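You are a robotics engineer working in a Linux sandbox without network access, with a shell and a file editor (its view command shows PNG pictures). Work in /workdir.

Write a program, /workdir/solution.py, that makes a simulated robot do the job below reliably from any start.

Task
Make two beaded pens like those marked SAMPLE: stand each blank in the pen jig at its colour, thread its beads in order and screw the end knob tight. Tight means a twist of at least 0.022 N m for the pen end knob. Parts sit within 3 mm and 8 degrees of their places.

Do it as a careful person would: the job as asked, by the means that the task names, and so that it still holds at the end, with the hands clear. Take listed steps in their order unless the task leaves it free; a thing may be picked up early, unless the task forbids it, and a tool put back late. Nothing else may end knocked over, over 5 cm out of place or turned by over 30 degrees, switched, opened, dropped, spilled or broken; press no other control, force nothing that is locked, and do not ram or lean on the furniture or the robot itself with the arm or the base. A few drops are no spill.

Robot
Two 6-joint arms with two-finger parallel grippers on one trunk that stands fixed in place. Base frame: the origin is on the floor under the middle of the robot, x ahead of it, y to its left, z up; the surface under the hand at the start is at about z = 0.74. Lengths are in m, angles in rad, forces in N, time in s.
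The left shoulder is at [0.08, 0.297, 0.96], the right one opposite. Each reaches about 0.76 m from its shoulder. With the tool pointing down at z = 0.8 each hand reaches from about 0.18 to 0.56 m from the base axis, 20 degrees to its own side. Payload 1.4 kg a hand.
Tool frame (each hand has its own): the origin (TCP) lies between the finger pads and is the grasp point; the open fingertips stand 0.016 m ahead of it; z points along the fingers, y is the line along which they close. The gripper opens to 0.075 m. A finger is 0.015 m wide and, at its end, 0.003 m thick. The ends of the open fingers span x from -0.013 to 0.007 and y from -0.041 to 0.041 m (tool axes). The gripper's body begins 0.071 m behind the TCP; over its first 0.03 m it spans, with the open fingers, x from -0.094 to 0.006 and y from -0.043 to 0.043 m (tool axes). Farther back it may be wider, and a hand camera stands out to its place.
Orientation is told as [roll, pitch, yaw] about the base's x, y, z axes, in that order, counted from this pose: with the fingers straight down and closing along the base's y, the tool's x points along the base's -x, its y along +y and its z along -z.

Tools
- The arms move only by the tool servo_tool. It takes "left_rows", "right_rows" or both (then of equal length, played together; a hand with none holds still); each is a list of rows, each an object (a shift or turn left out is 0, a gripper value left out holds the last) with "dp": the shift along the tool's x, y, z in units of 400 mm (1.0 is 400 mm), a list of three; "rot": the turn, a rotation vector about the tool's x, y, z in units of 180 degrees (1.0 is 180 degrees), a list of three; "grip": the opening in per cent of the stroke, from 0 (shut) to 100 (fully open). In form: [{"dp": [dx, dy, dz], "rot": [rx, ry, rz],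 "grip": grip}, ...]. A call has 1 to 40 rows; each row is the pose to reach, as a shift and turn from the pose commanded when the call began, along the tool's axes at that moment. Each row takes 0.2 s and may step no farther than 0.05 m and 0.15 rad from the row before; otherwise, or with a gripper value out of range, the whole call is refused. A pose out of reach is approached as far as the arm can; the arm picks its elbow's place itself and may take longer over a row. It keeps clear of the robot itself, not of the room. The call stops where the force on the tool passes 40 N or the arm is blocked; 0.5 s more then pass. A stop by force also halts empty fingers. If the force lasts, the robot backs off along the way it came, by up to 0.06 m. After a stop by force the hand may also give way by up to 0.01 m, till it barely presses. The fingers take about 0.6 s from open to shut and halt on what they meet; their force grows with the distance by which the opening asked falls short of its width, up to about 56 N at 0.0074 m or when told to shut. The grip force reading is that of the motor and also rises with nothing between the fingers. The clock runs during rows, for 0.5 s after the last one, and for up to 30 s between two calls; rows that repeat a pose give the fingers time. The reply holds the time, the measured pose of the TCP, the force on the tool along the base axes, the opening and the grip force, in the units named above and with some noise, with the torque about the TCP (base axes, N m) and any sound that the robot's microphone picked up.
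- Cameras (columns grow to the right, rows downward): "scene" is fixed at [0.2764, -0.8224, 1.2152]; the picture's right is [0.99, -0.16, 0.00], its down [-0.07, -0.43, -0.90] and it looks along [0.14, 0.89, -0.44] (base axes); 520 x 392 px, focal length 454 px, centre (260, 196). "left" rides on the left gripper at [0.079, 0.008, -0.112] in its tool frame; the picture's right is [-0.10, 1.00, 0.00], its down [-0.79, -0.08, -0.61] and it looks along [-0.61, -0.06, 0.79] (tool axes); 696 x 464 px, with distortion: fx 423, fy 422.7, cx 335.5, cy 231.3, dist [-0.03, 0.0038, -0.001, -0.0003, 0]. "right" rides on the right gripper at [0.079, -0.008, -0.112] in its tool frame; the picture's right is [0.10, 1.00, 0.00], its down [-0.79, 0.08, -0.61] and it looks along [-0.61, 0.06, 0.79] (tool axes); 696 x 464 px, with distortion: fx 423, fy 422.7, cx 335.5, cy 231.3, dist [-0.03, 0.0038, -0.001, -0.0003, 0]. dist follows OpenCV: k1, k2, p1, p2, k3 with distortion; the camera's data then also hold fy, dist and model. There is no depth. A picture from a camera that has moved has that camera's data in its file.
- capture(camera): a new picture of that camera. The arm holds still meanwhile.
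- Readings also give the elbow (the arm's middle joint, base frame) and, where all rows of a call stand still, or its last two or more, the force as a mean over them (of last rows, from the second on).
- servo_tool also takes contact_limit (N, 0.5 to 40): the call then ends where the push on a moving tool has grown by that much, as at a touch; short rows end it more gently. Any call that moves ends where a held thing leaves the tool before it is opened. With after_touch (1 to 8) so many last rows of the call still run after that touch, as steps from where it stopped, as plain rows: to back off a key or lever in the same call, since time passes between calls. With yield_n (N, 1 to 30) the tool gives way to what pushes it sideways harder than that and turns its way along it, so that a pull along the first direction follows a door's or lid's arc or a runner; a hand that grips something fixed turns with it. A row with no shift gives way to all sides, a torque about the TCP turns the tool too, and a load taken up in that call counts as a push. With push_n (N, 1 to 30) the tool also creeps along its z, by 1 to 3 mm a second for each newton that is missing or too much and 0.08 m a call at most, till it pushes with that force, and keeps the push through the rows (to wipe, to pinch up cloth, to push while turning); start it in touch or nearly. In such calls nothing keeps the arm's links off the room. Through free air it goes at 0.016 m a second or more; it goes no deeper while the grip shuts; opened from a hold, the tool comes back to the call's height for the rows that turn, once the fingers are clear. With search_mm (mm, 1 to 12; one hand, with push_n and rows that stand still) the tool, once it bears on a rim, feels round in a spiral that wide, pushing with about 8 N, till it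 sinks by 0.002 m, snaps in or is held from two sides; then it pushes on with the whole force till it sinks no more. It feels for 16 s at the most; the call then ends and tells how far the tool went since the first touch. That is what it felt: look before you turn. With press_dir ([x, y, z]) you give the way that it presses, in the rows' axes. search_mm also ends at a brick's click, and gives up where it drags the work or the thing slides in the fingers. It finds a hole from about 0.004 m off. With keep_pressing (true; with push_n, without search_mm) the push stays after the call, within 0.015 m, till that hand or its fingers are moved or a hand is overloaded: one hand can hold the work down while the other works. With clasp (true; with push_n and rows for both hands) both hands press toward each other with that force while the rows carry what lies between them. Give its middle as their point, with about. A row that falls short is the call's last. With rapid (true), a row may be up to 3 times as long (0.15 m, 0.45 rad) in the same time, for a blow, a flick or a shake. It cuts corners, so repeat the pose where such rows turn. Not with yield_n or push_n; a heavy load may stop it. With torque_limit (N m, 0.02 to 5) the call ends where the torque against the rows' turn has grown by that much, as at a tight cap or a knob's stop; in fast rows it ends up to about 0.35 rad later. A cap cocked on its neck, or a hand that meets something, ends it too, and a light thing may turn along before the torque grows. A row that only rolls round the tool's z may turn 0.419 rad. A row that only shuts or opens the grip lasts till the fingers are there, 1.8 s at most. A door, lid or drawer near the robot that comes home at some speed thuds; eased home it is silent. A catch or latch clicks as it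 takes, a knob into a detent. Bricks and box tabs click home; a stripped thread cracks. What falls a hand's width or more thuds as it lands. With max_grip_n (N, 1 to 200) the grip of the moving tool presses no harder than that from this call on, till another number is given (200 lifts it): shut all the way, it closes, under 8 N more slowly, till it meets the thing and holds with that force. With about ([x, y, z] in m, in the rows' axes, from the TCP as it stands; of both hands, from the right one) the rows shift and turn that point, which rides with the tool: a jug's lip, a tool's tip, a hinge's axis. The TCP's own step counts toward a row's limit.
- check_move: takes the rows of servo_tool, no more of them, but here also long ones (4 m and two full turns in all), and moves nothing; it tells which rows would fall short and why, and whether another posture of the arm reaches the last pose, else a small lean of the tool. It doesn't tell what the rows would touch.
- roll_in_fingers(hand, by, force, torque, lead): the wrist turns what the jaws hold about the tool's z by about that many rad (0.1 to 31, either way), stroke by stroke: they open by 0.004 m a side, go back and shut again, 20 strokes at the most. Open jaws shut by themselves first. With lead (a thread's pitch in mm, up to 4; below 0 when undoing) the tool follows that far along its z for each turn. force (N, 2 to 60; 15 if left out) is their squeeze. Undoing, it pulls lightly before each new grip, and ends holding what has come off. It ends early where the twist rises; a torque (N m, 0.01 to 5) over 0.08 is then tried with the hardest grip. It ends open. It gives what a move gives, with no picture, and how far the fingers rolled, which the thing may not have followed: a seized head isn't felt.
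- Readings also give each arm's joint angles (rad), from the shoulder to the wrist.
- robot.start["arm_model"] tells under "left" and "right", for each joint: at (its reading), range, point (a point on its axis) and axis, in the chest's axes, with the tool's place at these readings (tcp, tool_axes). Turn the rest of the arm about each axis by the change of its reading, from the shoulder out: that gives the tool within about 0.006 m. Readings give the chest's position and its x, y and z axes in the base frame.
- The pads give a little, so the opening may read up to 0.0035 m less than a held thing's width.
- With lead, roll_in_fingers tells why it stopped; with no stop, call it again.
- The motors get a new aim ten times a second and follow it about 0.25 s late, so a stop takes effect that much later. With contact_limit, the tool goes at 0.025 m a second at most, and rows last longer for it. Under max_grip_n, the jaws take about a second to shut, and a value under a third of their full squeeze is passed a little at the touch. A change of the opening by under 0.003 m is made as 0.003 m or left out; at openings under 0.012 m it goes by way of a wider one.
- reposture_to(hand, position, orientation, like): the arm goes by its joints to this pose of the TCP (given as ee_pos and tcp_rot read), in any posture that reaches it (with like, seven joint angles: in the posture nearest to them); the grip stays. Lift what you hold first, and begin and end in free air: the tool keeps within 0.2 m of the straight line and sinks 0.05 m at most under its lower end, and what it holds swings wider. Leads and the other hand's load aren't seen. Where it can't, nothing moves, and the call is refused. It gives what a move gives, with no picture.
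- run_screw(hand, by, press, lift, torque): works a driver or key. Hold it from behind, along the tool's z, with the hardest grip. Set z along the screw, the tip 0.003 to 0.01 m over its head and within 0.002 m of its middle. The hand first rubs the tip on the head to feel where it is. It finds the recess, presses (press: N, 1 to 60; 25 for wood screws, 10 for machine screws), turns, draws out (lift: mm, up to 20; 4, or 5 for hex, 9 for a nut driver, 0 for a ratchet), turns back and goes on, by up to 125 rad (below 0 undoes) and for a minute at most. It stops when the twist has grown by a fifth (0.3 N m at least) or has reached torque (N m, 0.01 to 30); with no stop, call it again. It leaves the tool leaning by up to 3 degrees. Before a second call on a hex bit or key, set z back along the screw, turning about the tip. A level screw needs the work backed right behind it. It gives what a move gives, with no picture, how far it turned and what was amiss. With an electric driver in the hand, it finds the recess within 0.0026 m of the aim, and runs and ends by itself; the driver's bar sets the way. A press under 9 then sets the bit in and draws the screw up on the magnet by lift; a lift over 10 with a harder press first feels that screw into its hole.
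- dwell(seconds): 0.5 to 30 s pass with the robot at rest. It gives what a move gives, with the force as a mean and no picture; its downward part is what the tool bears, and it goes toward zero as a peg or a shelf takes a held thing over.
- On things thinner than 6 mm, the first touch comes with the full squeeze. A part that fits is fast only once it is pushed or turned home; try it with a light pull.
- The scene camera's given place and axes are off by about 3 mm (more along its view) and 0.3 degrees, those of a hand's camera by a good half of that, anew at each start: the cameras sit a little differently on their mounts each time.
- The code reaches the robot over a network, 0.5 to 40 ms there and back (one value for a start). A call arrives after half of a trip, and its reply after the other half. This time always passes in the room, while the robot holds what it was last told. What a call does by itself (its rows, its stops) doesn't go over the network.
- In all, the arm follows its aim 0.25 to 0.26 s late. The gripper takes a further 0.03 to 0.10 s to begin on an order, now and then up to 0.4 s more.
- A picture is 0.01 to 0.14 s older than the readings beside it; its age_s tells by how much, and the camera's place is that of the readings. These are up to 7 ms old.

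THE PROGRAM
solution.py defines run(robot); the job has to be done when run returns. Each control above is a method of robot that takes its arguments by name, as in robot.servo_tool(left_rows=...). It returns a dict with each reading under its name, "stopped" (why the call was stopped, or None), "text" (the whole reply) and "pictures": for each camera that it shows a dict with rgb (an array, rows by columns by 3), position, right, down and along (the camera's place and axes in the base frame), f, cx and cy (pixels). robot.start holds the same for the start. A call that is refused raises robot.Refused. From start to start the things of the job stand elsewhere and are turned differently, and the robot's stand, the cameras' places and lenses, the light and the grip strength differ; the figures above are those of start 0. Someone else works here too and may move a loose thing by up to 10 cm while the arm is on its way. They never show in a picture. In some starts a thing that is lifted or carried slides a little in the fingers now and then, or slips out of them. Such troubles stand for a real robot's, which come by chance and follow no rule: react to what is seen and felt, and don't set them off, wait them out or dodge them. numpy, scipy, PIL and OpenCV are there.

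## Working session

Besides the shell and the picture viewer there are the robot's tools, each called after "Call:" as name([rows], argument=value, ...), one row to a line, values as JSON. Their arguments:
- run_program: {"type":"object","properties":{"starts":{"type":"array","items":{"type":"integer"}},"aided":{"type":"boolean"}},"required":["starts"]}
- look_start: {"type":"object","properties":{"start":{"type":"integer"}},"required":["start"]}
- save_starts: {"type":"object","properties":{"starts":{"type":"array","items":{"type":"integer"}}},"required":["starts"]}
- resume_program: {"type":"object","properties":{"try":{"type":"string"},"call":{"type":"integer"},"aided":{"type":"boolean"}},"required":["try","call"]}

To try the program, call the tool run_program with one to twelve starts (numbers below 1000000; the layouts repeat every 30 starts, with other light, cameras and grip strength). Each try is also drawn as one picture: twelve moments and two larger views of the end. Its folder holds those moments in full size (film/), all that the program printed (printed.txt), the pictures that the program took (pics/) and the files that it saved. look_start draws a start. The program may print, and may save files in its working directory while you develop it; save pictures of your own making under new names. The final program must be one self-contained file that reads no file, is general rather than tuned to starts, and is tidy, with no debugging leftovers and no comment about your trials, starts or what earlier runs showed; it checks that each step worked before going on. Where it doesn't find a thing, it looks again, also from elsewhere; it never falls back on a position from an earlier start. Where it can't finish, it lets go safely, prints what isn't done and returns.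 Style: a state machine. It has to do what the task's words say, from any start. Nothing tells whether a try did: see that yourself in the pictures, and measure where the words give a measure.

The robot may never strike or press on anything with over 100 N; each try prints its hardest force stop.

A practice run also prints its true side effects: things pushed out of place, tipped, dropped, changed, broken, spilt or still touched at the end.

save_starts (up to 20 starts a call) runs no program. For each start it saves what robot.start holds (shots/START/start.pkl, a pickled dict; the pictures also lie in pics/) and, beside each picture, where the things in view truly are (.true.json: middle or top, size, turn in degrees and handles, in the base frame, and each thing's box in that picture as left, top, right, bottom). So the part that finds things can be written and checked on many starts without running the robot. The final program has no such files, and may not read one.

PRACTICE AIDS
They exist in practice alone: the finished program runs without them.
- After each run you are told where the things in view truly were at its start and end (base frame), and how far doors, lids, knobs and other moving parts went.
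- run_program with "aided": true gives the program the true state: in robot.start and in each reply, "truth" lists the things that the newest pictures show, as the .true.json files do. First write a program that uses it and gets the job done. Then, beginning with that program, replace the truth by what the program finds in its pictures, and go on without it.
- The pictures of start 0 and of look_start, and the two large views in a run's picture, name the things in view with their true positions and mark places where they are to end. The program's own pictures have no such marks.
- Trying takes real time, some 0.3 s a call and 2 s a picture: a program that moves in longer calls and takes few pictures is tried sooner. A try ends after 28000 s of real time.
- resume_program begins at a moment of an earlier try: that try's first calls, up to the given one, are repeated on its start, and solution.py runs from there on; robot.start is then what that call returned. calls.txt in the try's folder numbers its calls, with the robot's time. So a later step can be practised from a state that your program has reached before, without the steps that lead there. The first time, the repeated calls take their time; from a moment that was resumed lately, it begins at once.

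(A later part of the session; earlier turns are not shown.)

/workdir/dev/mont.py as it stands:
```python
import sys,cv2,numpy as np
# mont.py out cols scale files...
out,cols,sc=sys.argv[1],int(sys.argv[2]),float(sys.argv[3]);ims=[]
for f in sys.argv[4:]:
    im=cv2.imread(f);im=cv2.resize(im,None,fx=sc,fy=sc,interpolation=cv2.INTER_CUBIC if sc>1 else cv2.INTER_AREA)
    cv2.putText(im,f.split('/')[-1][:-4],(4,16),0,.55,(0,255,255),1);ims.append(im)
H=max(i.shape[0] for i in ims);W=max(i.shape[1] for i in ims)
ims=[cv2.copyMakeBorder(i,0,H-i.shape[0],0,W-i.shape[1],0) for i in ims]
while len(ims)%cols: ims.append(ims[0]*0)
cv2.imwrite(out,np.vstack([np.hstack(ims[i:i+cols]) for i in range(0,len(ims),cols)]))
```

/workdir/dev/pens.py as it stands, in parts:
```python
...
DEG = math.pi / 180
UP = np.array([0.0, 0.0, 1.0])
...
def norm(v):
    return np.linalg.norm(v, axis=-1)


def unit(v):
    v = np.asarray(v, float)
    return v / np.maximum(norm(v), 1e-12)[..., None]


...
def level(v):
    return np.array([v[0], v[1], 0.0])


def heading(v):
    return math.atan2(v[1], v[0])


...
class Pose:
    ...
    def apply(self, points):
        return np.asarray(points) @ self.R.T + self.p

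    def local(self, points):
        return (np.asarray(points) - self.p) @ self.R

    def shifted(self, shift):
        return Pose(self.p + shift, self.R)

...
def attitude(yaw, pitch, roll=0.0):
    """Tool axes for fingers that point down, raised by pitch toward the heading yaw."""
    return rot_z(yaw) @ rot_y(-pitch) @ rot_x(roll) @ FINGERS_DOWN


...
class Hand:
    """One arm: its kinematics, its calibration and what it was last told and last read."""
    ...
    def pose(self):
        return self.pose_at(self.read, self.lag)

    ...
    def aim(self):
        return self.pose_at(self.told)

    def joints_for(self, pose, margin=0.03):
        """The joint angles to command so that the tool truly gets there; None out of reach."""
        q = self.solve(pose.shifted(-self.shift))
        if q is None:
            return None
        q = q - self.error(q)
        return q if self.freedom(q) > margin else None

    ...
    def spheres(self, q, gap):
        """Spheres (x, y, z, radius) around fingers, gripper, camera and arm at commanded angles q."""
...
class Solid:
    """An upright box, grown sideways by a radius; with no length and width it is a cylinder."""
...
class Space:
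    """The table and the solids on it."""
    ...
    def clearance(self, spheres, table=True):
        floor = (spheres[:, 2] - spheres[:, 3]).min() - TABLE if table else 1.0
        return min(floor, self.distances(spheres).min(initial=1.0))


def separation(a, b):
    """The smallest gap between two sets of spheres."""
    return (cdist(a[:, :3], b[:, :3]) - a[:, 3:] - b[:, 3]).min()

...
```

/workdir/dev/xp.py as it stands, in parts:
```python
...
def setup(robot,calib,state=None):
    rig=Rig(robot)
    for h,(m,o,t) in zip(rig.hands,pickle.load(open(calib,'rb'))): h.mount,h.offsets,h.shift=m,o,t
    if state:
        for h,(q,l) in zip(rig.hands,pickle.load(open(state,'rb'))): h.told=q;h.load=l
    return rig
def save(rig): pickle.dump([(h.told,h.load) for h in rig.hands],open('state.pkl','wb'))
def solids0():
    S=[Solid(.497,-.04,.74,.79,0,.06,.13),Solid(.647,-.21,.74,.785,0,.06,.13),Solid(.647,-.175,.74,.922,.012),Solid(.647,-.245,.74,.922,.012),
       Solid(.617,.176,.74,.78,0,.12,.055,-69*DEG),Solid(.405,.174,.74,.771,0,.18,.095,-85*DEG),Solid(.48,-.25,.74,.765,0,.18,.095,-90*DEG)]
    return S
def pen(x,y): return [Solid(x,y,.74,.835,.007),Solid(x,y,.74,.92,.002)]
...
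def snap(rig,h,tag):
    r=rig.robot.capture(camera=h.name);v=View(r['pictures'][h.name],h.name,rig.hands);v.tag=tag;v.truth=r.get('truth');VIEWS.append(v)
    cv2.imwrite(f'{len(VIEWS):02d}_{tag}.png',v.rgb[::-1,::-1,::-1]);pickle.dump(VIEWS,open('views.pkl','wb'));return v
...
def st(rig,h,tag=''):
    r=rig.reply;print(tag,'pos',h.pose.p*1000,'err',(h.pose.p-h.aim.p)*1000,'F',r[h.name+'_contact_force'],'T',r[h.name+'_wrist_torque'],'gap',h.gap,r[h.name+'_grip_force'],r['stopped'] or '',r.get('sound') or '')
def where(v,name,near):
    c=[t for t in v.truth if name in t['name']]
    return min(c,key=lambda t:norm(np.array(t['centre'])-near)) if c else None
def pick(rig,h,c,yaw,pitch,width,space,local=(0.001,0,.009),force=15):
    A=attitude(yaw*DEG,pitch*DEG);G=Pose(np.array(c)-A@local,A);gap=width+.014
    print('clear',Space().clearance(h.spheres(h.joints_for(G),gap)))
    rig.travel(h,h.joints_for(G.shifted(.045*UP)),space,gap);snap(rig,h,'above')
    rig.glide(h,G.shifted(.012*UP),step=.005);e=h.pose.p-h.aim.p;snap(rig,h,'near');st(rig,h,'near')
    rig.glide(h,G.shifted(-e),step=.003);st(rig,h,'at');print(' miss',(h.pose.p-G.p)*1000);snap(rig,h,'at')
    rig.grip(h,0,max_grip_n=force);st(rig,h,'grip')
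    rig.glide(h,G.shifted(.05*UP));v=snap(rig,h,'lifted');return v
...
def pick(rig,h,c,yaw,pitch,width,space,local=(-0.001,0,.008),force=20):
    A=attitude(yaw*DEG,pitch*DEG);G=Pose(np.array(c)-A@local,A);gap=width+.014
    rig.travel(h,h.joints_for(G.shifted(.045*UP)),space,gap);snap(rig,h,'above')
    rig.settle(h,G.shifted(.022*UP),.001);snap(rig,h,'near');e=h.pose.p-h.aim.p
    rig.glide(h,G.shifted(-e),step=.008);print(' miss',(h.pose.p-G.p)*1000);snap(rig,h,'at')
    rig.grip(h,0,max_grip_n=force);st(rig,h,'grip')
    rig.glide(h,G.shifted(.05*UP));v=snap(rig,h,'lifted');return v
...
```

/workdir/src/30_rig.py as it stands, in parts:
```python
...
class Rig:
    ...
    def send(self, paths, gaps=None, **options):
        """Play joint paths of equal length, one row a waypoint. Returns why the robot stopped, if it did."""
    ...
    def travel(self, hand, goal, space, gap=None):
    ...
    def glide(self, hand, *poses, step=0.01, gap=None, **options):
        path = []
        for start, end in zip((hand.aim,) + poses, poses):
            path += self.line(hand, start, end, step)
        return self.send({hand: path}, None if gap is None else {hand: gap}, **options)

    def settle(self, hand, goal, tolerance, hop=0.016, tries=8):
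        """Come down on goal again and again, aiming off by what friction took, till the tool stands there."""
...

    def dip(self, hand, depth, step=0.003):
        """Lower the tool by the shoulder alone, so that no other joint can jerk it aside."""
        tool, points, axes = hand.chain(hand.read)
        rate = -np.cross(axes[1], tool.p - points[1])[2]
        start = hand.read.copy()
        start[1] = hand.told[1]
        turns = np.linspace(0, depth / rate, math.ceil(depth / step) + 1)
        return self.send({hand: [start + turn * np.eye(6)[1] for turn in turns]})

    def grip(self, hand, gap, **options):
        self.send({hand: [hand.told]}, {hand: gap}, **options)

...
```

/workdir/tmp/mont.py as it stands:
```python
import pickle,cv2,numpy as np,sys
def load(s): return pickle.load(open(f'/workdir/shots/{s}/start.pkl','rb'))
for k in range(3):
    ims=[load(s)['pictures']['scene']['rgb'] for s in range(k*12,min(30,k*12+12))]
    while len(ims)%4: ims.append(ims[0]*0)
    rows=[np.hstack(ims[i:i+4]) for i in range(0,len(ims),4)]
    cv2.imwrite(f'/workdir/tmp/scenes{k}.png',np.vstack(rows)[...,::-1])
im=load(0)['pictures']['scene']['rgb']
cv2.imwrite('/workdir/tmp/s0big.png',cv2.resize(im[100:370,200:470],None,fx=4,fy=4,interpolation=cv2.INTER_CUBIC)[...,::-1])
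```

```bash
cd /workdir && rm -f tmp/a.png && python dev/mont.py tmp/a.png 2 1 runs/017_start0/01_start.png runs/017_start0/03_turn.png runs/017_start0/04_open.png runs/017_start0/06_shut.png; ls runs/016_start0 | tail -30; tail -30 runs/016_start0/printed.txt; tail -12 runs/016_start0/calls.txt
```

```text
13_down.png
14_own.png
15_hover.png
16_down.png
17_above.png
18_near.png
19_at.png
20_lifted.png
21_own.png
22_hover.png
23_down.png
24_own.png
25_hover.png
26_down.png
27_above.png
28_near.png
29_at.png
30_lifted.png
31_own.png
32_hover.png
33_down.png
34_side.png
calls.txt
film
film.png
pics
printed.txt
solution.py
state.pkl
views.pkl
pink ball hover [-0.65  0.44  4.12] dip [-3.91  0.81 -0.4 ] [0.496, -0.002, 0.918] 1 [([0.498, -0.005, 0.828], 0, -79.0, [0.746, 0.91])]
   settle [-2.18  2.83 -2.35] [-0.16  0.21 -0.15  0.95  0.3   0.61]
   settle [-0.97  1.82 -4.05] [-0.21  0.41 -0.03  0.41  0.05  0.19]
   settle [0.62 0.5  1.63] [-0.06  0.12 -0.58  0.49 -0.1  -0.15]
   settle [-0.06  1.66 -3.3 ] [ 0.04 -0.19  1.04 -0.81  0.19 -0.12]
   settle [0.71 0.75 1.31] [ 0.02 -0.18  0.06 -0.1   0.08 -0.14]
   settle [ 0.41  0.74 -0.08] [ 0.06 -0.17  0.35 -0.34  0.09 -0.11]
pink ball hover [-0.07  0.87  2.92] dip [-4.9   1.39 -7.06] [0.496, -0.001, 0.912] 1 [([0.497, -0.004, 0.828], 2, -79.0, [0.746, 0.91])]
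   settle [-6.77  5.59  0.88] [-0.61 -1.24  1.06  0.9   0.44 -0.19]
   settle [0.13 2.32 1.54] [-0.16 -0.38 -0.06  0.46  0.23  0.13]
   settle [ 0.05  1.51 -0.38] [-0.12  0.06  0.08 -0.18 -0.01 -0.06]
   settle [-1.5  -0.79  0.04] [ 0.32 -0.2   0.24  0.02  0.11  0.11]
   settle [-0.72 -0.81 -0.34] [ 0.08 -0.02  0.24 -0.33  0.07  0.  ]
 miss [-0.43  0.46  2.38]
grip pos [418.8  244.92 765.62] err [-5.04  5.11  4.27] F [-0.8, 0.0, 3.5] T [0.05, 0.11, 0.03] gap 0.0132 16.5  
   settle [-1.83  4.33 -0.67] [-0.24 -0.22  0.12  0.93  0.53  0.81]
   settle [ 0.73  1.86 -0.19] [-0.08  0.1  -0.23  0.36  0.08 -0.1 ]
   settle [1.15 0.71 1.16] [ 0.04  0.04 -0.3   0.18  0.16 -0.1 ]
   settle [ 0.94  0.43 -0.87] [-0.11  0.14 -0.02 -0.16  0.03 -0.12]
   settle [-0.6   0.57 -1.99] [-0.06  0.09  0.21 -0.07 -0.21 -0.02]
   settle [-0.28  0.32  0.65] [-0.06  0.01 -0.23  0.37 -0.19  0.07]
knob hover [-0.44  0.07  3.65] dip [-2.87  0.79 -2.79] [0.495, -0.002, 0.916] 2 [([0.497, -0.004, 0.828], 2, -79.0, [0.746, 0.91])]
knob pos [494.52   0.58 924.12] err [-0.79  1.58  3.04] F [-5.4, 2.9, 0.2] T [-0.01, -0.04, -0.03] gap 0.0132 16.1  
86
right_grip_force: 0.1
right_joint angles: [-0.129, -0.257, 0.0, 1.937, 1.162, 1.538, -0.12]
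right_elbow: [0.0129, -0.2941, 1.2151]
left joints allow a turn about the tool's z of: [2.094, -1.92]
chest position: [0.0001, -0.0001, 0.96]
chest axes: [[1.0, 0.0, 0.0], [0.0, 1.0, 0.0], [0.0, 0.0, 1.0]]
348 377.4 s capture
349 378.8 s servo_tool
350 380.1 s servo_tool
351 381.6 s servo_tool
352 382.9 s servo_tool
353 384.2 s servo_tool
354 385.5 s servo_tool
355 385.6 s capture
356 387.1 s servo_tool
357 387.1 s capture
358 391.0 s servo_tool
359 391.0 s capture
```

View /workdir/tmp/a.png

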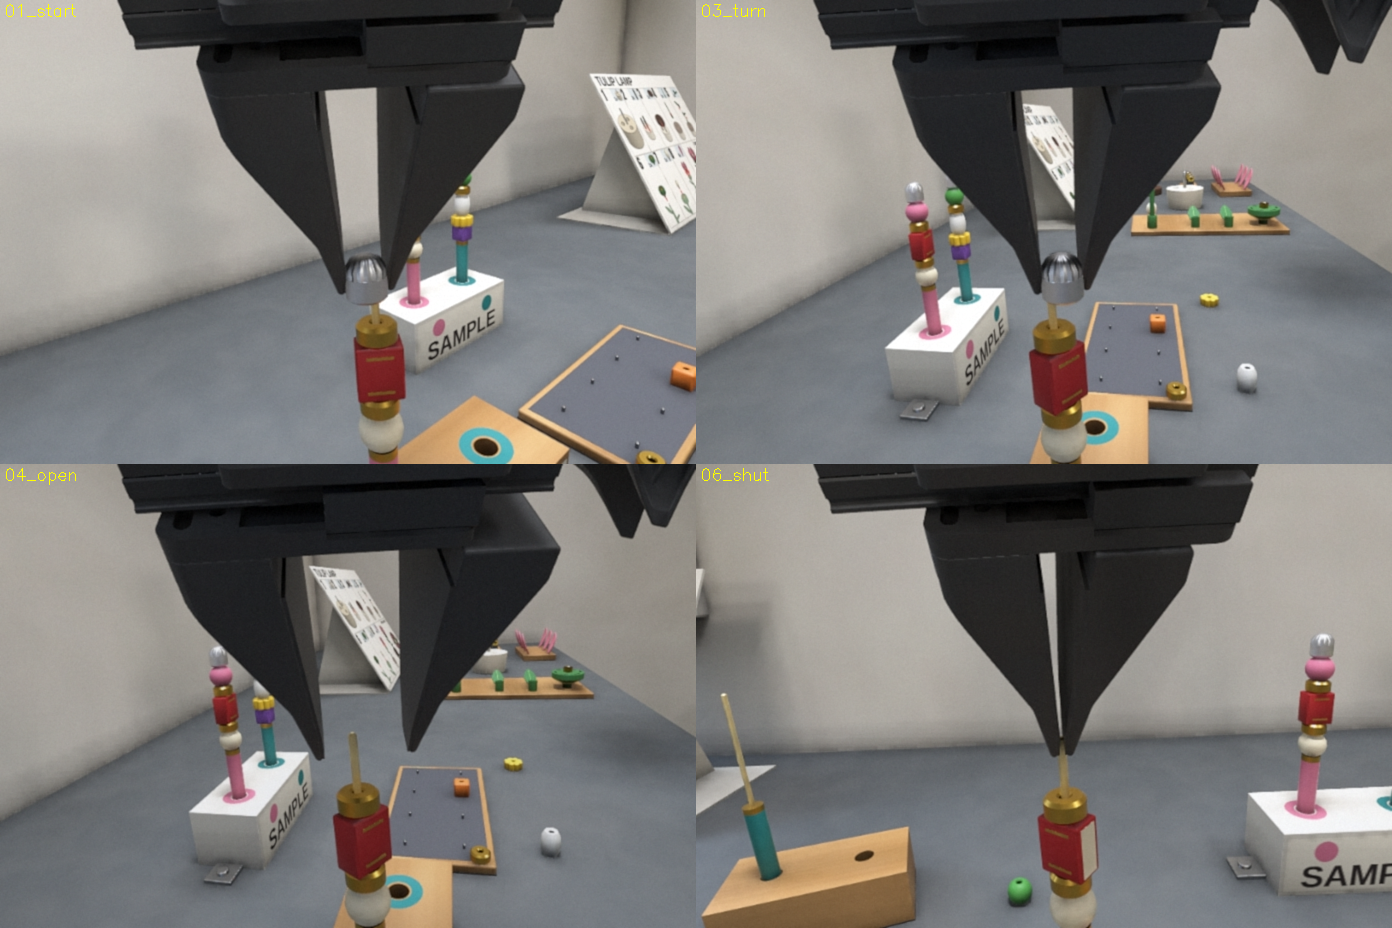

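```bash
cd /workdir && cat runs/016_start0/solution.py; echo; head -20 runs/016_start0/printed.txt; grep -n "^[0-9]* [0-9.]* s " runs/016_start0/calls.txt | sed -n '240,300p' | awk '{printf "%s:%s ", $1,$4}' | sed 's/[0-9]*:\([0-9]*\):/\1 /g'
```

```text
import sys;sys.path.insert(0,'/workdir/dev')
from xp import *
def run(robot):
    rig=setup(robot,'/workdir/runs/010_start0/calib.pkl','/workdir/runs/015_start0/state.pkl');L,R=rig.hands
    space=Space(solids0()+pen(.606,.204)+pen(.497,-.005)+[Solid(.497,-.005,.8,.905,.011)]);tip=np.array([.497,-.005,.910])
    rig.travel(L,L.rest,space)
    pick(rig,R,(.435,-.091,.744),30,25,.016,space,local=(0.002,0,.0118));put(rig,R,'gold',.004,tip,34,25,space,deep=.014)
    rig.travel(R,R.rest,space)
    pick(rig,L,(.433,.034,.748),-35,30,.018,space);put(rig,L,'pink ball',.008,tip,-35,30,space,deep=.014)
    pick(rig,L,(.423,.244,.756),-8,38,.014,space,local=(0,0,.009));P,loc=put(rig,L,'knob',.008,tip,-35,38,space,deep=0)
    st(rig,L,'knob');print(rig.reply['text'][-300:])
    q=next(rig.viewpoints(R,tip,space,lambda d,r:abs(np.sin(heading(d)+35*DEG-.7))-2*r,(.2,.23,.26,.32),np.radians([5,15,28])));rig.travel(R,q,space,.075);snap(rig,R,'side')
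    save(rig)

   settle [ 0.6 -0.4  5.9] [-0.14 -0.7  -0.55  1.37  0.15 -0.04]
   settle [ 0.68 -0.31  2.32] [ 0.09 -0.3  -0.14  0.33  0.2   0.04]
 miss [0.34 0.46 2.69]
grip pos [432.72 -90.3  758.47] err [ 2.32  1.07 10.01] F [-0.2, -0.4, 2.0] T [0.01, 0.05, -0.02] gap 0.0146 16.4  
   settle [-1.17  1.49  1.61] [ 0.15  0.83 -1.97  1.64  0.32  0.45]
   settle [-1.91  0.94 -2.19] [ 0.16  0.25 -0.05  0.25  0.21  0.01]
   settle [0.4  0.5  1.12] [-0.14  0.13 -0.46  0.22 -0.14 -0.02]
   settle [-0.56 -0.84 -1.38] [-0.2  -0.16  0.57 -0.28 -0.15 -0.06]
   settle [ 0.02 -0.6  -0.11] [-0.03  0.02 -0.04  0.1  -0.09  0.01]
gold hover [-0.34 -0.48  2.89] dip [ 0.07 -0.88  8.37] [0.5, -0.006, 0.922] 1 [([0.498, -0.005, 0.828], 0, -79.0, [0.746, 0.91])]
   settle [ 0.31 -1.01  1.07] [ 0.03  1.16 -2.51  2.12  0.1  -0.1 ]
   settle [ 0.12 -1.05 -1.72] [-0.   -0.24  0.81 -0.59  0.09 -0.04]
   settle [ 0.28 -0.9   1.7 ] [-0.06 -0.3   0.19 -0.08  0.09  0.01]
   settle [ 0.78 -0.59  2.88] [-0.01 -0.06 -0.51  0.37  0.11  0.03]
   settle [-0.35 -1.19 -1.39] [0.01 0.1  0.06 0.16 0.09 0.14]
   settle [ 1.02 -0.46  0.33] [ 0.02  0.23 -0.49  0.25  0.15  0.15]
   settle [ 0.12 -0.7  -0.04] [-0.01  0.04 -0.09  0.13  0.04  0.13]
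gold hover [-0.31 -0.64  2.96] dip [-0.76 -0.9   5.73] [0.498, -0.006, 0.92] 1 [([0.498, -0.005, 0.828], 0, -79.0, [0.746, 0.91])]
   settle [ 0.55  0.33 -0.37] [ 0.19  1.63 -3.05  2.28  0.33  0.09]
   settle [-1.29 -0.45  1.22] [-0.05 -0.61  0.84 -0.36  0.12  0.07]
240 servo_tool 241 servo_tool 242 servo_tool 243 capture 244 servo_tool 245 servo_tool 246 capture 247 servo_tool 248 servo_tool 249 capture 250 servo_tool 251 capture 252 servo_tool 253 servo_tool 254 capture 255 servo_tool 256 capture 257 servo_tool 258 servo_tool 259 servo_tool 260 servo_tool 261 servo_tool 262 capture 263 servo_tool 264 capture 265 servo_tool 266 capture 267 servo_tool 268 servo_tool 269 servo_tool 270 servo_tool 271 servo_tool 272 servo_tool 273 servo_tool 274 capture 275 servo_tool 276 capture 277 servo_tool 278 capture 279 servo_tool 280 servo_tool 281 servo_tool 282 servo_tool 283 servo_tool 284 capture 285 servo_tool 286 capture 287 servo_tool 288 capture 289 servo_tool 290 capture 291 servo_tool 292 capture 293 servo_tool 294 servo_tool 295 servo_tool 296 servo_tool 297 servo_tool 298 servo_tool 299 capture 300 servo_tool 
```

```bash
cd /workdir && python - <<'E'
import sys;sys.path.insert(0,'dev')
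from xp import *
V=pickle.load(open('runs/016_start0/views.pkl','rb'))
for t in V[-1].truth: print(t)
E
rm -f tmp/a.png; python dev/mont.py tmp/a.png 2 1 runs/016_start0/25_hover.png runs/016_start0/26_down.png runs/016_start0/33_down.png runs/016_start0/34_side.png
```

```text
{'name': 'pink pen blank', 'centre': [0.497, -0.004, 0.828], 'size': [0.012, 0.012, 0.164], 'yaw': -79.0, 'tilt': 2, 'foot_top_z': [0.746, 0.91]}
{'name': 'cream ball bead', 'centre': [0.497, -0.004, 0.842], 'size': [0.018, 0.018, 0.016], 'yaw': -59.0, 'tilt': 2, 'foot_top_z': [0.834, 0.85]}
{'name': 'gold spacer bead', 'centre': [0.496, -0.004, 0.854], 'size': [0.016, 0.016, 0.008], 'yaw': -48.0, 'tilt': 2, 'foot_top_z': [0.849, 0.858]}
{'name': 'red book bead', 'centre': [0.496, -0.002, 0.869], 'size': [0.018, 0.012, 0.022], 'yaw': -107.0, 'tilt': 2, 'foot_top_z': [0.857, 0.88]}
{'name': 'gold spacer bead', 'centre': [0.495, -0.003, 0.884], 'size': [0.016, 0.016, 0.008], 'yaw': 178.0, 'tilt': 2, 'foot_top_z': [0.879, 0.888]}
{'name': 'pink ball bead', 'centre': [0.495, -0.002, 0.896], 'size': [0.018, 0.018, 0.016], 'yaw': -164.0, 'tilt': 2, 'foot_top_z': [0.887, 0.904]}
{'name': 'teal pen blank', 'centre': [0.605, 0.205, 0.827], 'size': [0.012, 0.012, 0.164], 'yaw': -71.0, 'tilt': 0, 'foot_top_z': [0.745, 0.909]}
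{'name': 'purple cube bead', 'centre': [0.429, 0.153, 0.755], 'size': [0.015, 0.015, 0.015], 'yaw': -85.0, 'tilt': 0, 'foot_top_z': [0.748, 0.763]}
{'name': 'yellow daisy bead', 'centre': [0.397, -0.357, 0.745], 'size': [0.021, 0.021, 0.01], 'yaw': 22.0, 'tilt': 0, 'foot_top_z': [0.74, 0.75]}
{'name': 'white barrel bead', 'centre': [0.39, -0.192, 0.75], 'size': [0.015, 0.015, 0.021], 'yaw': 99.0, 'tilt': 0, 'foot_top_z': [0.74, 0.761]}
{'name': 'gold spacer bead', 'centre': [0.447, -0.168, 0.752], 'size': [0.016, 0.016, 0.008], 'yaw': 131.0, 'tilt': 0, 'foot_top_z': [0.748, 0.756]}
{'name': 'green ball bead', 'centre': [0.623, 0.038, 0.748], 'size': [0.018, 0.018, 0.016], 'yaw': 132.0, 'tilt': 0, 'foot_top_z': [0.74, 0.756]}
{'name': 'pen end knob', 'centre': [0.495, -0.002, 0.916], 'size': [0.014, 0.014, 0.016], 'yaw': -114.0, 'tilt': 2, 'foot_top_z': [0.908, 0.924]}
{'name': 'pen end knob', 'centre': [0.382, 0.148, 0.756], 'size': [0.014, 0.014, 0.016], 'yaw': -84.0, 'tilt': 0, 'foot_top_z': [0.748, 0.763]}
{'name': 'bead board', 'centre': [0.403, 0.173, 0.746], 'size': [0.18, 0.095, 0.012], 'yaw': -84.0, 'tilt': 0, 'foot_top_z': [0.74, 0.752]}
{'name': 'pen blank holder', 'centre': [0.614, 0.177, 0.76], 'size': [0.12, 0.06, 0.04], 'yaw': -71.0, 'tilt': 0, 'foot_top_z': [0.74, 0.78]}
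```

View /workdir/tmp/a.png

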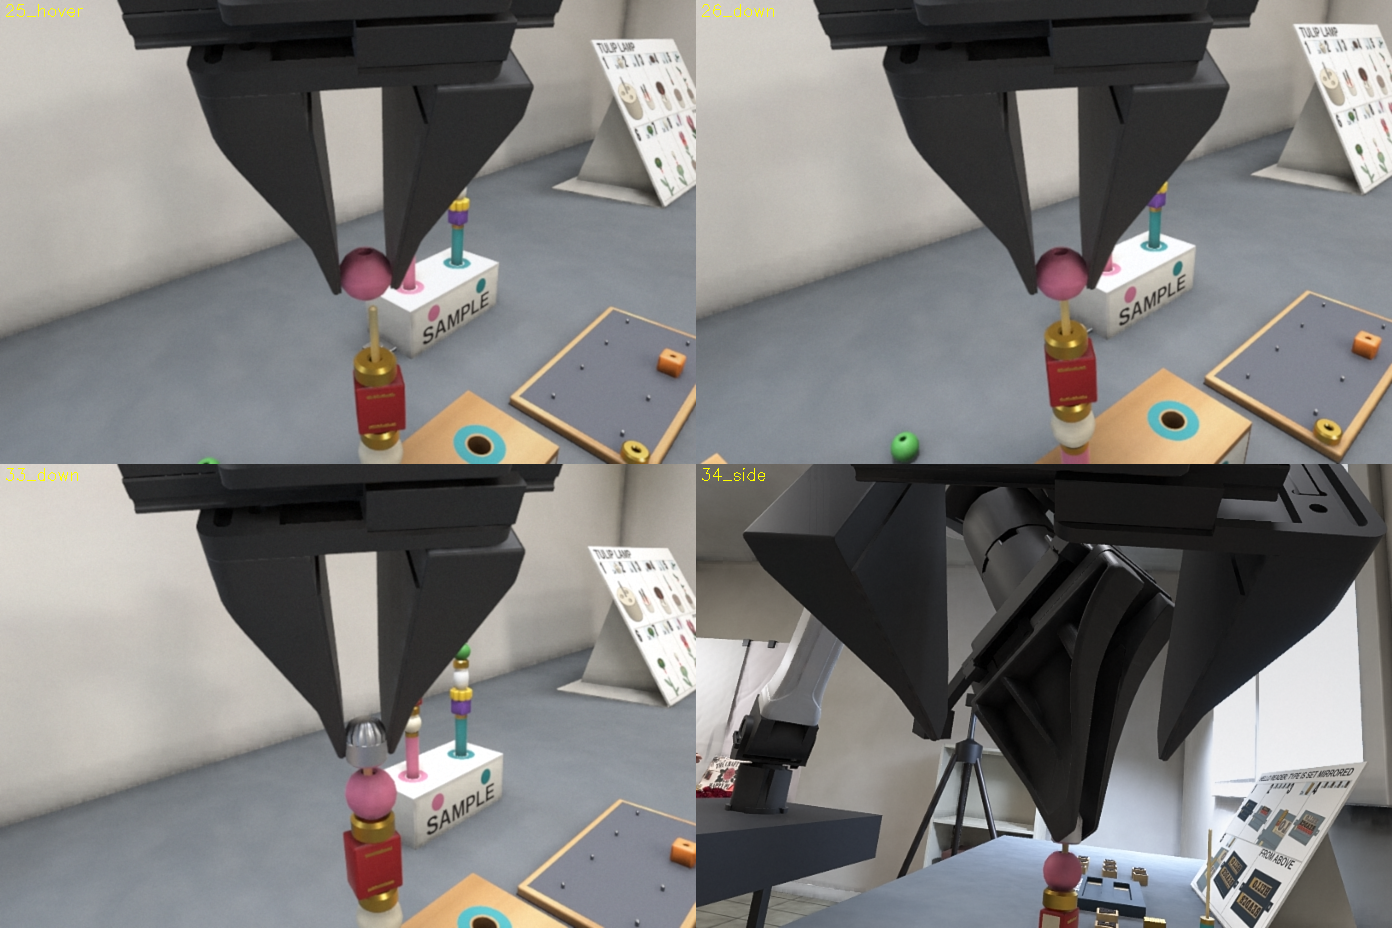

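```bash
cd /workdir && cat > tmp/t.py <<'E'
import sys;sys.path.insert(0,'dev')
from xp import *
L,R=[Hand(n,np.array([0,0,.96])) for n in('left','right')]
def scan(W,H,x,y,wp):
    sp=Space([Solid(x,y-.035,.74,.79,0,.06,.13)])
    c=np.array([x,y,.912]);out=[]
    yaws=np.arange(-140,141,5);S={}
    for yaw in yaws:
        A=attitude(yaw*DEG,wp*DEG);q=W.joints_for(Pose(c-A@[0,0,.008],A),.1)
        if q is not None:S[yaw]=W.spheres(q,.024)
    for hy in range(-130,131,10):
        for hp in (50,60,70,75,80):
            A=attitude(hy*DEG,hp*DEG);q=H.joints_for(Pose(np.array([x,y,.816])-A@[0,0,.009],A),.1)
            if q is None:continue
            T=H.spheres(q,.012);cl=sp.clearance(T)
            if cl<.004:continue
            ok=[k for k in S if separation(S[k],T)>.006]
            if ok:out.append((len(ok)*5,hy,hp,min(ok),max(ok),round(cl*1e3)))
    print(W.name,x,y,wp,(min(S),max(S)) if S else None,[tuple(int(v) for v in o) for o in sorted(out)[::-1][:5]])
for x,y in((.497,-.005),(.54,.1),(.54,-.19),(.49,-.19),(.54,-.03)):
    for wp in(25,32,40):
        scan(L,R,x,y,wp);scan(R,L,x,y,wp)
E
python tmp/t.py
```

```text
left 0.497 -0.005 25 (np.int64(-85), np.int64(15)) [(105, 110, 75, -85, 15, 9), (105, 100, 75, -85, 15, 8), (105, 90, 75, -85, 15, 8), (105, 80, 75, -85, 15, 8), (105, 70, 75, -85, 15, 8)]
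right 0.497 -0.005 25 (np.int64(-20), np.int64(90)) [(115, 20, 75, -20, 90, 8), (115, 10, 75, -20, 90, 8), (115, 0, 75, -20, 90, 8), (115, -10, 75, -20, 90, 8), (115, -20, 75, -20, 90, 8)]
left 0.497 -0.005 32 (np.int64(-95), np.int64(25)) [(125, 110, 75, -95, 25, 9), (125, 100, 75, -95, 25, 8), (125, 90, 75, -95, 25, 8), (125, 80, 75, -95, 25, 8), (125, 70, 75, -95, 25, 8)]
right 0.497 -0.005 32 (np.int64(-30), np.int64(100)) [(135, 10, 75, -30, 100, 8), (135, 0, 75, -30, 100, 8), (135, -10, 75, -30, 100, 8), (135, -20, 75, -30, 100, 8), (135, -30, 75, -30, 100, 8)]
left 0.497 -0.005 40 (np.int64(-100), np.int64(35)) [(140, 110, 75, -100, 35, 9), (140, 100, 75, -100, 35, 8), (140, 90, 75, -100, 35, 8), (140, 80, 75, -100, 35, 8), (140, 70, 75, -100, 35, 8)]
right 0.497 -0.005 40 (np.int64(-35), np.int64(105)) [(145, -40, 75, -35, 105, 8), (145, -50, 75, -35, 105, 8), (145, -60, 75, -35, 105, 8), (145, -70, 75, -35, 105, 8), (145, -80, 75, -35, 105, 8)]
left 0.54 0.1 25 (np.int64(-85), np.int64(40)) [(130, 100, 75, -85, 40, 8), (130, 90, 75, -85, 40, 8), (130, 80, 75, -85, 40, 8), (130, 70, 75, -85, 40, 8), (130, 60, 75, -85, 40, 8)]
right 0.54 0.1 25 None []
left 0.54 0.1 32 (np.int64(-90), np.int64(45)) [(140, 100, 75, -90, 45, 8), (140, 90, 75, -90, 45, 8), (140, 80, 75, -90, 45, 8), (140, 70, 75, -90, 45, 8), (140, 60, 75, -90, 45, 8)]
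right 0.54 0.1 32 None []
left 0.54 0.1 40 (np.int64(-95), np.int64(50)) [(150, 100, 75, -95, 50, 8), (150, 90, 75, -95, 50, 8), (150, 80, 75, -95, 50, 8), (150, 70, 75, -95, 50, 8), (145, 60, 75, -95, 45, 8)]
right 0.54 0.1 40 (np.int64(25), np.int64(55)) [(35, 20, 75, 25, 55, 8), (35, 10, 75, 25, 55, 8), (35, 0, 75, 25, 55, 8), (35, -10, 75, 25, 55, 8), (35, -20, 75, 25, 55, 8)]
left 0.54 -0.19 25 None []
right 0.54 -0.19 25 (np.int64(-60), np.int64(85)) [(150, 0, 75, -60, 85, 8), (150, -10, 75, -60, 85, 8), (150, -20, 75, -60, 85, 8), (150, -30, 75, -60, 85, 8), (150, -40, 75, -60, 85, 8)]
left 0.54 -0.19 32 None []
right 0.54 -0.19 32 (np.int64(-65), np.int64(90)) [(160, 0, 75, -65, 90, 8), (160, -10, 75, -65, 90, 8), (160, -20, 75, -65, 90, 8), (160, -30, 75, -65, 90, 8), (160, -40, 75, -65, 90, 8)]
left 0.54 -0.19 40 None []
right 0.54 -0.19 40 (np.int64(-65), np.int64(90)) [(160, -90, 75, -65, 90, 8), (155, -80, 75, -60, 90, 8), (150, -70, 75, -55, 90, 8), (145, -40, 75, -65, 90, 8), (145, -50, 75, -65, 90, 8)]
left 0.49 -0.19 25 None []
right 0.49 -0.19 25 (np.int64(-75), np.int64(105)) [(185, 10, 75, -75, 105, 8), (185, 0, 75, -75, 105, 8), (185, -10, 75, -75, 105, 8), (185, -20, 75, -75, 105, 8), (185, -30, 75, -75, 105, 8)]
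left 0.49 -0.19 32 None []
right 0.49 -0.19 32 (np.int64(-75), np.int64(100)) [(180, 0, 75, -75, 100, 8), (180, -10, 75, -75, 100, 8), (180, -20, 75, -75, 100, 8), (180, -30, 75, -75, 100, 8), (180, -40, 75, -75, 100, 8)]
left 0.49 -0.19 40 None []
right 0.49 -0.19 40 (np.int64(-70), np.int64(100)) [(175, -90, 75, -70, 100, 8), (175, -100, 75, -70, 100, 8), (165, -80, 75, -60, 100, 8), (160, -40, 75, -70, 100, 8), (160, -50, 75, -70, 100, 8)]
left 0.54 -0.03 25 None []
right 0.54 -0.03 25 (np.int64(0), np.int64(60)) [(65, 20, 75, 0, 60, 8), (65, 10, 75, 0, 60, 8), (65, 0, 75, 0, 60, 8), (65, -10, 75, 0, 60, 8), (65, -20, 75, 0, 60, 8)]
left 0.54 -0.03 32 (np.int64(-60), np.int64(-10)) [(55, 100, 75, -60, -10, 8), (55, 100, 70, -60, -10, 19), (55, 90, 75, -60, -10, 8), (55, 80, 75, -60, -10, 8), (55, 70, 75, -60, -10, 8)]
right 0.54 -0.03 32 (np.int64(-20), np.int64(80)) [(105, 10, 75, -20, 80, 8), (105, 0, 75, -20, 80, 8), (105, -10, 75, -20, 80, 8), (105, -20, 75, -20, 80, 8), (105, -30, 75, -20, 80, 8)]
left 0.54 -0.03 40 (np.int64(-80), np.int64(10)) [(95, 100, 75, -80, 10, 8), (95, 90, 75, -80, 10, 8), (95, 80, 75, -80, 10, 8), (95, 70, 75, -80, 10, 8), (95, 60, 75, -80, 10, 8)]
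right 0.54 -0.03 40 (np.int64(-30), np.int64(90)) [(125, -40, 75, -30, 90, 8), (125, -50, 75, -30, 90, 8), (125, -60, 75, -30, 90, 8), (125, -70, 75, -30, 90, 8), (125, -80, 75, -30, 90, 8)]
```

```bash
cd /workdir && sed -i "/print('   settle'/d" src/30_rig.py && python - <<'E'
import re
s=open('/workdir/src/30_rig.py').read()
a=s.index('    def dip(');b=s.index('    def grip(')
open('/workdir/src/30_rig.py','w').write(s[:a]+s[b:])
E
sh dev/build.sh; cat dev/build.sh; cat >> dev/xp.py <<'E'
def tipof(v,hole):
    c=[t for t in v.truth if ('bead' in t['name'] or 'blank' in t['name']) and 'board' not in t['name'] and 'holder' not in t['name'] and norm(np.array(t['centre'][:2])-hole[:2])<.006 and t['centre'][2]<.9]
    w=np.array([(t['centre'][2]-.77)/(.91-.77) for t in c]);d=np.array([np.array(t['centre'][:2])-hole[:2] for t in c])
    return np.r_[hole[:2]+(w@d)/(w@w),.91] if c else hole
def put(rig,h,name,hh,hole,yaw,pitch,space,deep=.03,dip=.011):
    A=attitude(yaw*DEG,pitch*DEG);goal=hole+(hh+.003)*UP;fw=unit(level(A[:,2]));lf=np.cross(UP,fw)
    rig.travel(h,h.joints_for(Pose(goal-A@[0,0,.009]+.025*UP,A)),space)
    for k in range(6):
        v=snap(rig,h,'own');t=where(v,name,goal);loc=h.pose.local(t['centre']);goal=tipof(v,hole)+(hh+.003)*UP
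        P=Pose(goal-A@loc,A);rig.settle(h,P,.0005);snap(rig,h,'hover');e0=h.pose.apply(loc)-goal
        top=h.aim;rig.glide(h,top.shifted(-dip*UP),step=.002);e=h.pose.apply(loc)-goal;v=snap(rig,h,'down');t=where(v,name,goal);off=np.array(t['centre'])-tipof(v,hole)
        print(name,'hover',np.array([e0@fw,e0@lf,e0[2]+.003])*1e3,'down',np.array([e@fw,e@lf,e[2]+.003])*1e3,t['centre'],t['tilt'],'off',off*1e3,rig.reply[h.name+'_contact_force'])
        if off[2]-hh<(-.0015 if deep else -.0005) and norm(off[:2])<.003:break
        rig.glide(h,P.shifted(.016*UP))
    if deep:
        rig.glide(h,top.shifted(-deep*UP),step=.005);snap(rig,h,'deep');rig.grip(h,h.gap+.014);rig.glide(h,h.aim.shifted(-.04*fw+.01*UP))
    return P,loc
E
cat > solution.py <<'E'
import sys;sys.path.insert(0,'/workdir/dev')
from xp import *
def run(robot):
    rig=setup(robot,'/workdir/runs/010_start0/calib.pkl','/workdir/runs/015_start0/state.pkl');L,R=rig.hands
    space=Space(solids0()+pen(.606,.204)+pen(.497,-.005)+[Solid(.497,-.005,.8,.905,.011)]);tip=np.array([.497,-.005,.910])
    rig.travel(L,L.rest,space)
    pick(rig,R,(.435,-.091,.744),30,25,.016,space,local=(0.002,0,.0118));put(rig,R,'gold',.004,tip,34,25,space,deep=.018)
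    rig.travel(R,R.rest,space)
    pick(rig,L,(.433,.034,.748),-35,30,.018,space);put(rig,L,'pink ball',.008,tip,-35,30,space,deep=.016)
    pick(rig,L,(.423,.244,.756),-8,35,.014,space,local=(0,0,.009));save(rig);print('holding knob');snap(rig,L,'mark');snap(rig,L,'mark')
    P,loc=put(rig,L,'knob',.008,tip,15,35,space,deep=0)
    def rep(tag):
        r=rig.reply;v=snap(rig,L,tag);k=where(v,'knob',tip);b=where(v,'pink pen',tip);p=where(v,'pink ball',tip)
        print(tag,'yaw %.1f'%(heading(L.pose.R[:,2])/DEG),'z %.1f'%(L.pose.apply(loc)[2]*1e3),'F',r['left_contact_force'],'gap',L.gap,'knob',k and(k['centre'],k['tilt'],k['yaw'],k['foot_top_z']),'blank',b and(b['tilt'],b['yaw']),'ball',p and p['yaw'],r['stopped'] or '',[l for l in r['text'].split('\n') if 'sound' in l or 'heard' in l])
        return k
    k=rep('start');c=np.array([.497,-.005,.9145])
    def P(yaw,dz=0): A=attitude(yaw*DEG,35*DEG);return Pose(c+dz*UP-A@loc,A)
    def arc(a,b,dz=0,step=6): 
        n=int(abs(b-a)/step)+1;return rig.send({L:[L.joints_for(P(y,dz),0) for y in np.linspace(a,b,n+1)]})
    arc(15,-15,-.003);rep('turn');arc(-15,-50,-.003);rep('turn');arc(-50,-85,-.003);rep('turn')
    for s in range(4):
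        rig.grip(L,.028);k=rep('open')
        if k['centre'][2]<.9:return
        arc(-85,15,.002);rep('back');rig.glide(L,P(15,-.002));rig.grip(L,0,max_grip_n=10);rep('shut');arc(15,-35,-.003);rep('half');arc(-35,-85,-.003);k=rep('turn')
    rig.grip(L,.028);k=rep('open')
    pickle.dump([(h.told,h.load) for h in rig.hands],open('state2.pkl','wb'))
E
```

```text
#!/bin/bash
cd /workdir; cat src/*.py > dev/pens.py
```

Call:
resume_program(try="015_start0", call=243, aided=true)

```text
start 0: the program ran to its end; ended at 401 s after 126 calls; force stops 0; side effects: none; picture: runs/018_start0/film.png
truly, at the start (base frame, m): pink pen blank middle [0.628, 0.148, 0.827], turned -69.0 degrees; cream ball bead middle [0.507, -0.273, 0.756], turned -90.0 degrees; gold spacer bead middle [0.331, -0.286, 0.744], turned -99.0 degrees; red book bead middle [0.427, 0.199, 0.759], turned -85.0 degrees; gold spacer bead middle [0.435, -0.091, 0.744], turned 151.0 degrees; pink ball bead middle [0.433, 0.034, 0.748], turned 176.0 degrees; teal pen blank middle [0.606, 0.204, 0.827], turned -69.0 degrees; purple cube bead middle [0.431, 0.153, 0.755], turned -85.0 degrees; yellow daisy bead middle [0.397, -0.357, 0.745], turned 22.0 degrees; white barrel bead middle [0.39, -0.192, 0.75], turned 99.0 degrees; gold spacer bead middle [0.447, -0.168, 0.752], turned 131.0 degrees; green ball bead middle [0.623, 0.038, 0.748], turned 132.0 degrees; pen end knob middle [0.423, 0.244, 0.756], turned -85.0 degrees; pen end knob middle [0.383, 0.149, 0.756], turned -85.0 degrees; blue ball bead middle [0.375, 0.24, 0.756], turned -85.0 degrees; bead board middle [0.405, 0.174, 0.746], turned -85.0 degrees
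truly, at the end (base frame, m): pink pen blank middle [0.497, -0.006, 0.828], turned 27.0 degrees; cream ball bead middle [0.498, -0.006, 0.842], turned 24.0 degrees; gold spacer bead middle [0.497, -0.006, 0.854], turned 40.0 degrees; red book bead middle [0.497, -0.006, 0.869], turned -28.0 degrees; gold spacer bead middle [0.497, -0.006, 0.884], turned -98.0 degrees; pink ball bead middle [0.496, -0.007, 0.896], turned -76.0 degrees; teal pen blank middle [0.605, 0.205, 0.827], turned -71.0 degrees; purple cube bead middle [0.429, 0.153, 0.755], turned -84.0 degrees; yellow daisy bead middle [0.397, -0.357, 0.745], turned 22.0 degrees; white barrel bead middle [0.39, -0.192, 0.75], turned 99.0 degrees; gold spacer bead middle [0.447, -0.168, 0.752], turned 131.0 degrees; green ball bead middle [0.623, 0.038, 0.748], turned 132.0 degrees; pen end knob middle [0.496, -0.006, 0.915], turned 155.0 degrees; pen end knob middle [0.382, 0.148, 0.756], turned -84.0 degrees; bead board middle [0.403, 0.173, 0.746], turned -84.0 degrees; pen blank holder middle [0.614, 0.177, 0.76], turned -71.0 degrees
8, 2.8, -0.1] gap 0.0134 knob ([0.497, -0.002, 0.916], 1, 145.0, [0.908, 0.923]) blank (1, -107.0) ball 149.0  []
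turn yaw -84.4 z 910.4 F [-5.7, 2.2, 0.3] gap 0.0134 knob ([0.497, -0.001, 0.916], 1, 94.0, [0.908, 0.923]) blank (2, -150.0) ball 106.0  []
open yaw -84.8 z 910.6 F [2.5, -2.5, 0.9] gap 0.0284 knob ([0.497, -0.002, 0.916], 1, 94.0, [0.908, 0.923]) blank (1, -150.0) ball 106.0  []
back yaw 16.6 z 915.1 F [-4.1, 4.6, -1.8] gap 0.0284 knob ([0.497, -0.002, 0.916], 1, 94.0, [0.908, 0.923]) blank (1, -150.0) ball 106.0  []
shut yaw 16.4 z 909.4 F [-1.1, 0.6, 0.0] gap 0.0136 knob ([0.496, -0.001, 0.916], 2, 95.0, [0.908, 0.924]) blank (2, -149.0) ball 108.0  []
half yaw -34.1 z 908.8 F [-5.2, 2.9, 0.0] gap 0.0136 knob ([0.497, -0.003, 0.916], 1, 45.0, [0.908, 0.923]) blank (1, 170.0) ball 67.0  []
turn yaw -84.4 z 909.0 F [-11.7, 4.4, 0.5] gap 0.0136 knob ([0.496, -0.001, 0.916], 2, -5.0, [0.907, 0.924]) blank (2, 125.0) ball 22.0  []
open yaw -84.6 z 907.5 F [0.0, -0.7, -0.5] gap 0.0276 knob ([0.496, -0.001, 0.916], 2, -5.0, [0.907, 0.924]) blank (2, 125.0) ball 22.0  []
back yaw 16.8 z 914.7 F [-9.2, 10.1, -3.2] gap 0.0276 knob ([0.496, -0.001, 0.916], 2, -5.0, [0.907, 0.924]) blank (2, 125.0) ball 22.0  []
shut yaw 16.3 z 909.0 F [5.5, -5.4, 0.7] gap 0.0132 knob ([0.495, 0.0, 0.916], 2, -6.0, [0.907, 0.924]) blank (2, 124.0) ball 22.0  []
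half yaw -34.0 z 908.3 F [2.7, -1.1, 0.8] gap 0.0134 knob ([0.497, -0.001, 0.915], 2, -56.0, [0.907, 0.923]) blank (1, 113.0) ball 10.0  []
turn yaw -84.3 z 908.2 F [-6.6, 2.8, -0.4] gap 0.0134 knob ([0.496, -0.001, 0.916], 2, -106.0, [0.907, 0.924]) blank (2, 74.0) ball -29.0  []
open yaw -84.5 z 907.0 F [1.6, -0.9, 0.3] gap 0.0284 knob ([0.496, -0.002, 0.915], 1, -106.0, [0.907, 0.923]) blank (1, 74.0) ball -29.0  []
back yaw 17.1 z 914.8 F [-7.8, 8.6, -2.8] gap 0.0284 knob ([0.496, -0.002, 0.915], 1, -106.0, [0.907, 0.923]) blank (1, 74.0) ball -29.0  []
shut yaw 16.3 z 910.2 F [-2.8, 1.4, -1.0] gap 0.0134 knob ([0.495, -0.002, 0.917], 2, -106.0, [0.909, 0.925]) blank (2, 74.0) ball -29.0  []
half yaw -34.0 z 908.2 F [2.9, -2.4, 0.0] gap 0.0134 knob ([0.496, -0.002, 0.915], 1, -155.0, [0.908, 0.923]) blank (2, 37.0) ball -66.0  []
turn yaw -84.0 z 908.2 F [-5.6, 2.4, -2.2] gap 0.0134 knob ([0.496, -0.001, 0.916], 2, 154.0, [0.908, 0.924]) blank (2, 25.0) ball -77.0  []
open yaw -84.6 z 909.9 F [-1.0, -0.3, -0.3] gap 0.0284 knob ([0.496, -0.006, 0.915], 1, 155.0, [0.908, 0.923]) blank (1, 27.0) ball -76.0  []
```

```bash
cd /workdir && cat runs/018_start0/printed.txt | cut -c1-220 | head -32; ls runs/018_start0 | tr '\n' ' '
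```

```text
 miss [-1.32 -0.39  2.62]
grip pos [430.24 -91.12 758.29] err [1.04 1.3  9.59] F [0.9, 0.8, 2.7] T [0.01, 0.12, 0.01] gap 0.0146 16.3  
gold hover [0.06 0.42 3.09] down [-0.07  0.55 -6.78] [0.498, -0.005, 0.906] 1 off [ 0.28  0.   -4.  ] [9.9, 7.2, 2.2]
 miss [-0.93  1.14  3.32]
grip pos [430.62  35.52 757.94] err [-1.13  4.46  3.87] F [-0.2, 0.2, 1.0] T [0.04, 0.12, -0.02] gap 0.0168 17.6  
pink ball hover [-0.02  0.27  2.85] down [-1.63  0.49 -9.37] [0.495, -0.004, 0.909] 0 off [-0.92 -0.56 -1.  ] [2.1, -0.2, 0.3]
 miss [-0.16  0.41  2.24]
grip pos [419.31 244.53 765.72] err [-4.55  5.43  3.79] F [-2.6, 0.0, 4.2] T [0.02, 0.11, -0.01] gap 0.0132 16.9  
holding knob
knob hover [0.26 0.7  2.43] down [ 1.14 -0.77 -2.32] [0.498, -0.003, 0.916] 1 off [-1.38  0.76  6.  ] [3.5, -2.7, 2.2]
start yaw 14.4 z 915.7 F [3.5, -2.7, 2.2] gap 0.0132 knob ([0.499, -0.004, 0.916], 1, -63.0, [0.908, 0.924]) blank (1, -77.0) ball 178.0  []
turn yaw -14.3 z 915.1 F [1.6, -2.0, 1.4] gap 0.0132 knob ([0.5, -0.005, 0.916], 0, -92.0, [0.908, 0.923]) blank (1, -78.0) ball 177.0  []
turn yaw -49.2 z 915.1 F [5.1, -4.8, 3.0] gap 0.0132 knob ([0.499, -0.007, 0.916], 1, -127.0, [0.908, 0.924]) blank (1, -84.0) ball 171.0  []
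turn yaw -84.1 z 914.9 F [-1.9, 0.1, 0.3] gap 0.0132 knob ([0.497, -0.007, 0.916], 1, -162.0, [0.908, 0.924]) blank (1, -98.0) ball 158.0  []
open yaw -84.7 z 912.2 F [-2.8, 0.7, -0.8] gap 0.0282 knob ([0.496, -0.008, 0.916], 1, -162.0, [0.908, 0.924]) blank (1, -98.0) ball 158.0  []
back yaw 16.8 z 914.3 F [-6.4, 6.9, -2.6] gap 0.0282 knob ([0.499, -0.004, 0.916], 1, -162.0, [0.908, 0.923]) blank (1, -98.0) ball 158.0  []
shut yaw 16.0 z 911.0 F [1.7, -1.7, 1.9] gap 0.0134 knob ([0.495, -0.001, 0.916], 2, -166.0, [0.907, 0.924]) blank (2, -101.0) ball 155.0  []
half yaw -33.6 z 910.4 F [-5.8, 2.8, -0.1] gap 0.0134 knob ([0.497, -0.002, 0.916], 1, 145.0, [0.908, 0.923]) blank (1, -107.0) ball 149.0  []
turn yaw -84.4 z 910.4 F [-5.7, 2.2, 0.3] gap 0.0134 knob ([0.497, -0.001, 0.916], 1, 94.0, [0.908, 0.923]) blank (2, -150.0) ball 106.0  []
open yaw -84.8 z 910.6 F [2.5, -2.5, 0.9] gap 0.0284 knob ([0.497, -0.002, 0.916], 1, 94.0, [0.908, 0.923]) blank (1, -150.0) ball 106.0  []
back yaw 16.6 z 915.1 F [-4.1, 4.6, -1.8] gap 0.0284 knob ([0.497, -0.002, 0.916], 1, 94.0, [0.908, 0.923]) blank (1, -150.0) ball 106.0  []
shut yaw 16.4 z 909.4 F [-1.1, 0.6, 0.0] gap 0.0136 knob ([0.496, -0.001, 0.916], 2, 95.0, [0.908, 0.924]) blank (2, -149.0) ball 108.0  []
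half yaw -34.1 z 908.8 F [-5.2, 2.9, 0.0] gap 0.0136 knob ([0.497, -0.003, 0.916], 1, 45.0, [0.908, 0.923]) blank (1, 170.0) ball 67.0  []
turn yaw -84.4 z 909.0 F [-11.7, 4.4, 0.5] gap 0.0136 knob ([0.496, -0.001, 0.916], 2, -5.0, [0.907, 0.924]) blank (2, 125.0) ball 22.0  []
open yaw -84.6 z 907.5 F [0.0, -0.7, -0.5] gap 0.0276 knob ([0.496, -0.001, 0.916], 2, -5.0, [0.907, 0.924]) blank (2, 125.0) ball 22.0  []
back yaw 16.8 z 914.7 F [-9.2, 10.1, -3.2] gap 0.0276 knob ([0.496, -0.001, 0.916], 2, -5.0, [0.907, 0.924]) blank (2, 125.0) ball 22.0  []
shut yaw 16.3 z 909.0 F [5.5, -5.4, 0.7] gap 0.0132 knob ([0.495, 0.0, 0.916], 2, -6.0, [0.907, 0.924]) blank (2, 124.0) ball 22.0  []
half yaw -34.0 z 908.3 F [2.7, -1.1, 0.8] gap 0.0134 knob ([0.497, -0.001, 0.915], 2, -56.0, [0.907, 0.923]) blank (1, 113.0) ball 10.0  []
turn yaw -84.3 z 908.2 F [-6.6, 2.8, -0.4] gap 0.0134 knob ([0.496, -0.001, 0.916], 2, -106.0, [0.907, 0.924]) blank (2, 74.0) ball -29.0  []
open yaw -84.5 z 907.0 F [1.6, -0.9, 0.3] gap 0.0284 knob ([0.496, -0.002, 0.915], 1, -106.0, [0.907, 0.923]) blank (1, 74.0) ball -29.0  []
back yaw 17.1 z 914.8 F [-7.8, 8.6, -2.8] gap 0.0284 knob ([0.496, -0.002, 0.915], 1, -106.0, [0.907, 0.923]) blank (1, 74.0) ball -29.0  []
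shut yaw 16.3 z 910.2 F [-2.8, 1.4, -1.0] gap 0.0134 knob ([0.495, -0.002, 0.917], 2, -106.0, [0.909, 0.925]) blank (2, 74.0) ball -29.0  []
01_above.png 02_near.png 03_at.png 04_lifted.png 05_own.png 06_hover.png 07_down.png 08_deep.png 09_above.png 10_near.png 11_at.png 12_lifted.png 13_own.png 14_hover.png 15_down.png 16_deep.png 17_above.png 18_near.png 19_at.png 20_lifted.png 21_mark.png 22_mark.png 23_own.png 24_hover.png 25_down.png 26_start.png 27_turn.png 28_turn.png 29_turn.png 30_open.png 31_back.png 32_shut.png 33_half.png 34_turn.png 35_open.png 36_back.png 37_shut.png 38_half.png 39_turn.png 40_open.png 41_back.png 42_shut.png 43_half.png 44_turn.png 45_open.png 46_back.png 47_shut.png 48_half.png 49_turn.png 50_open.png calls.txt film film.png pics printed.txt solution.py state.pkl state2.pkl views.pkl 
```

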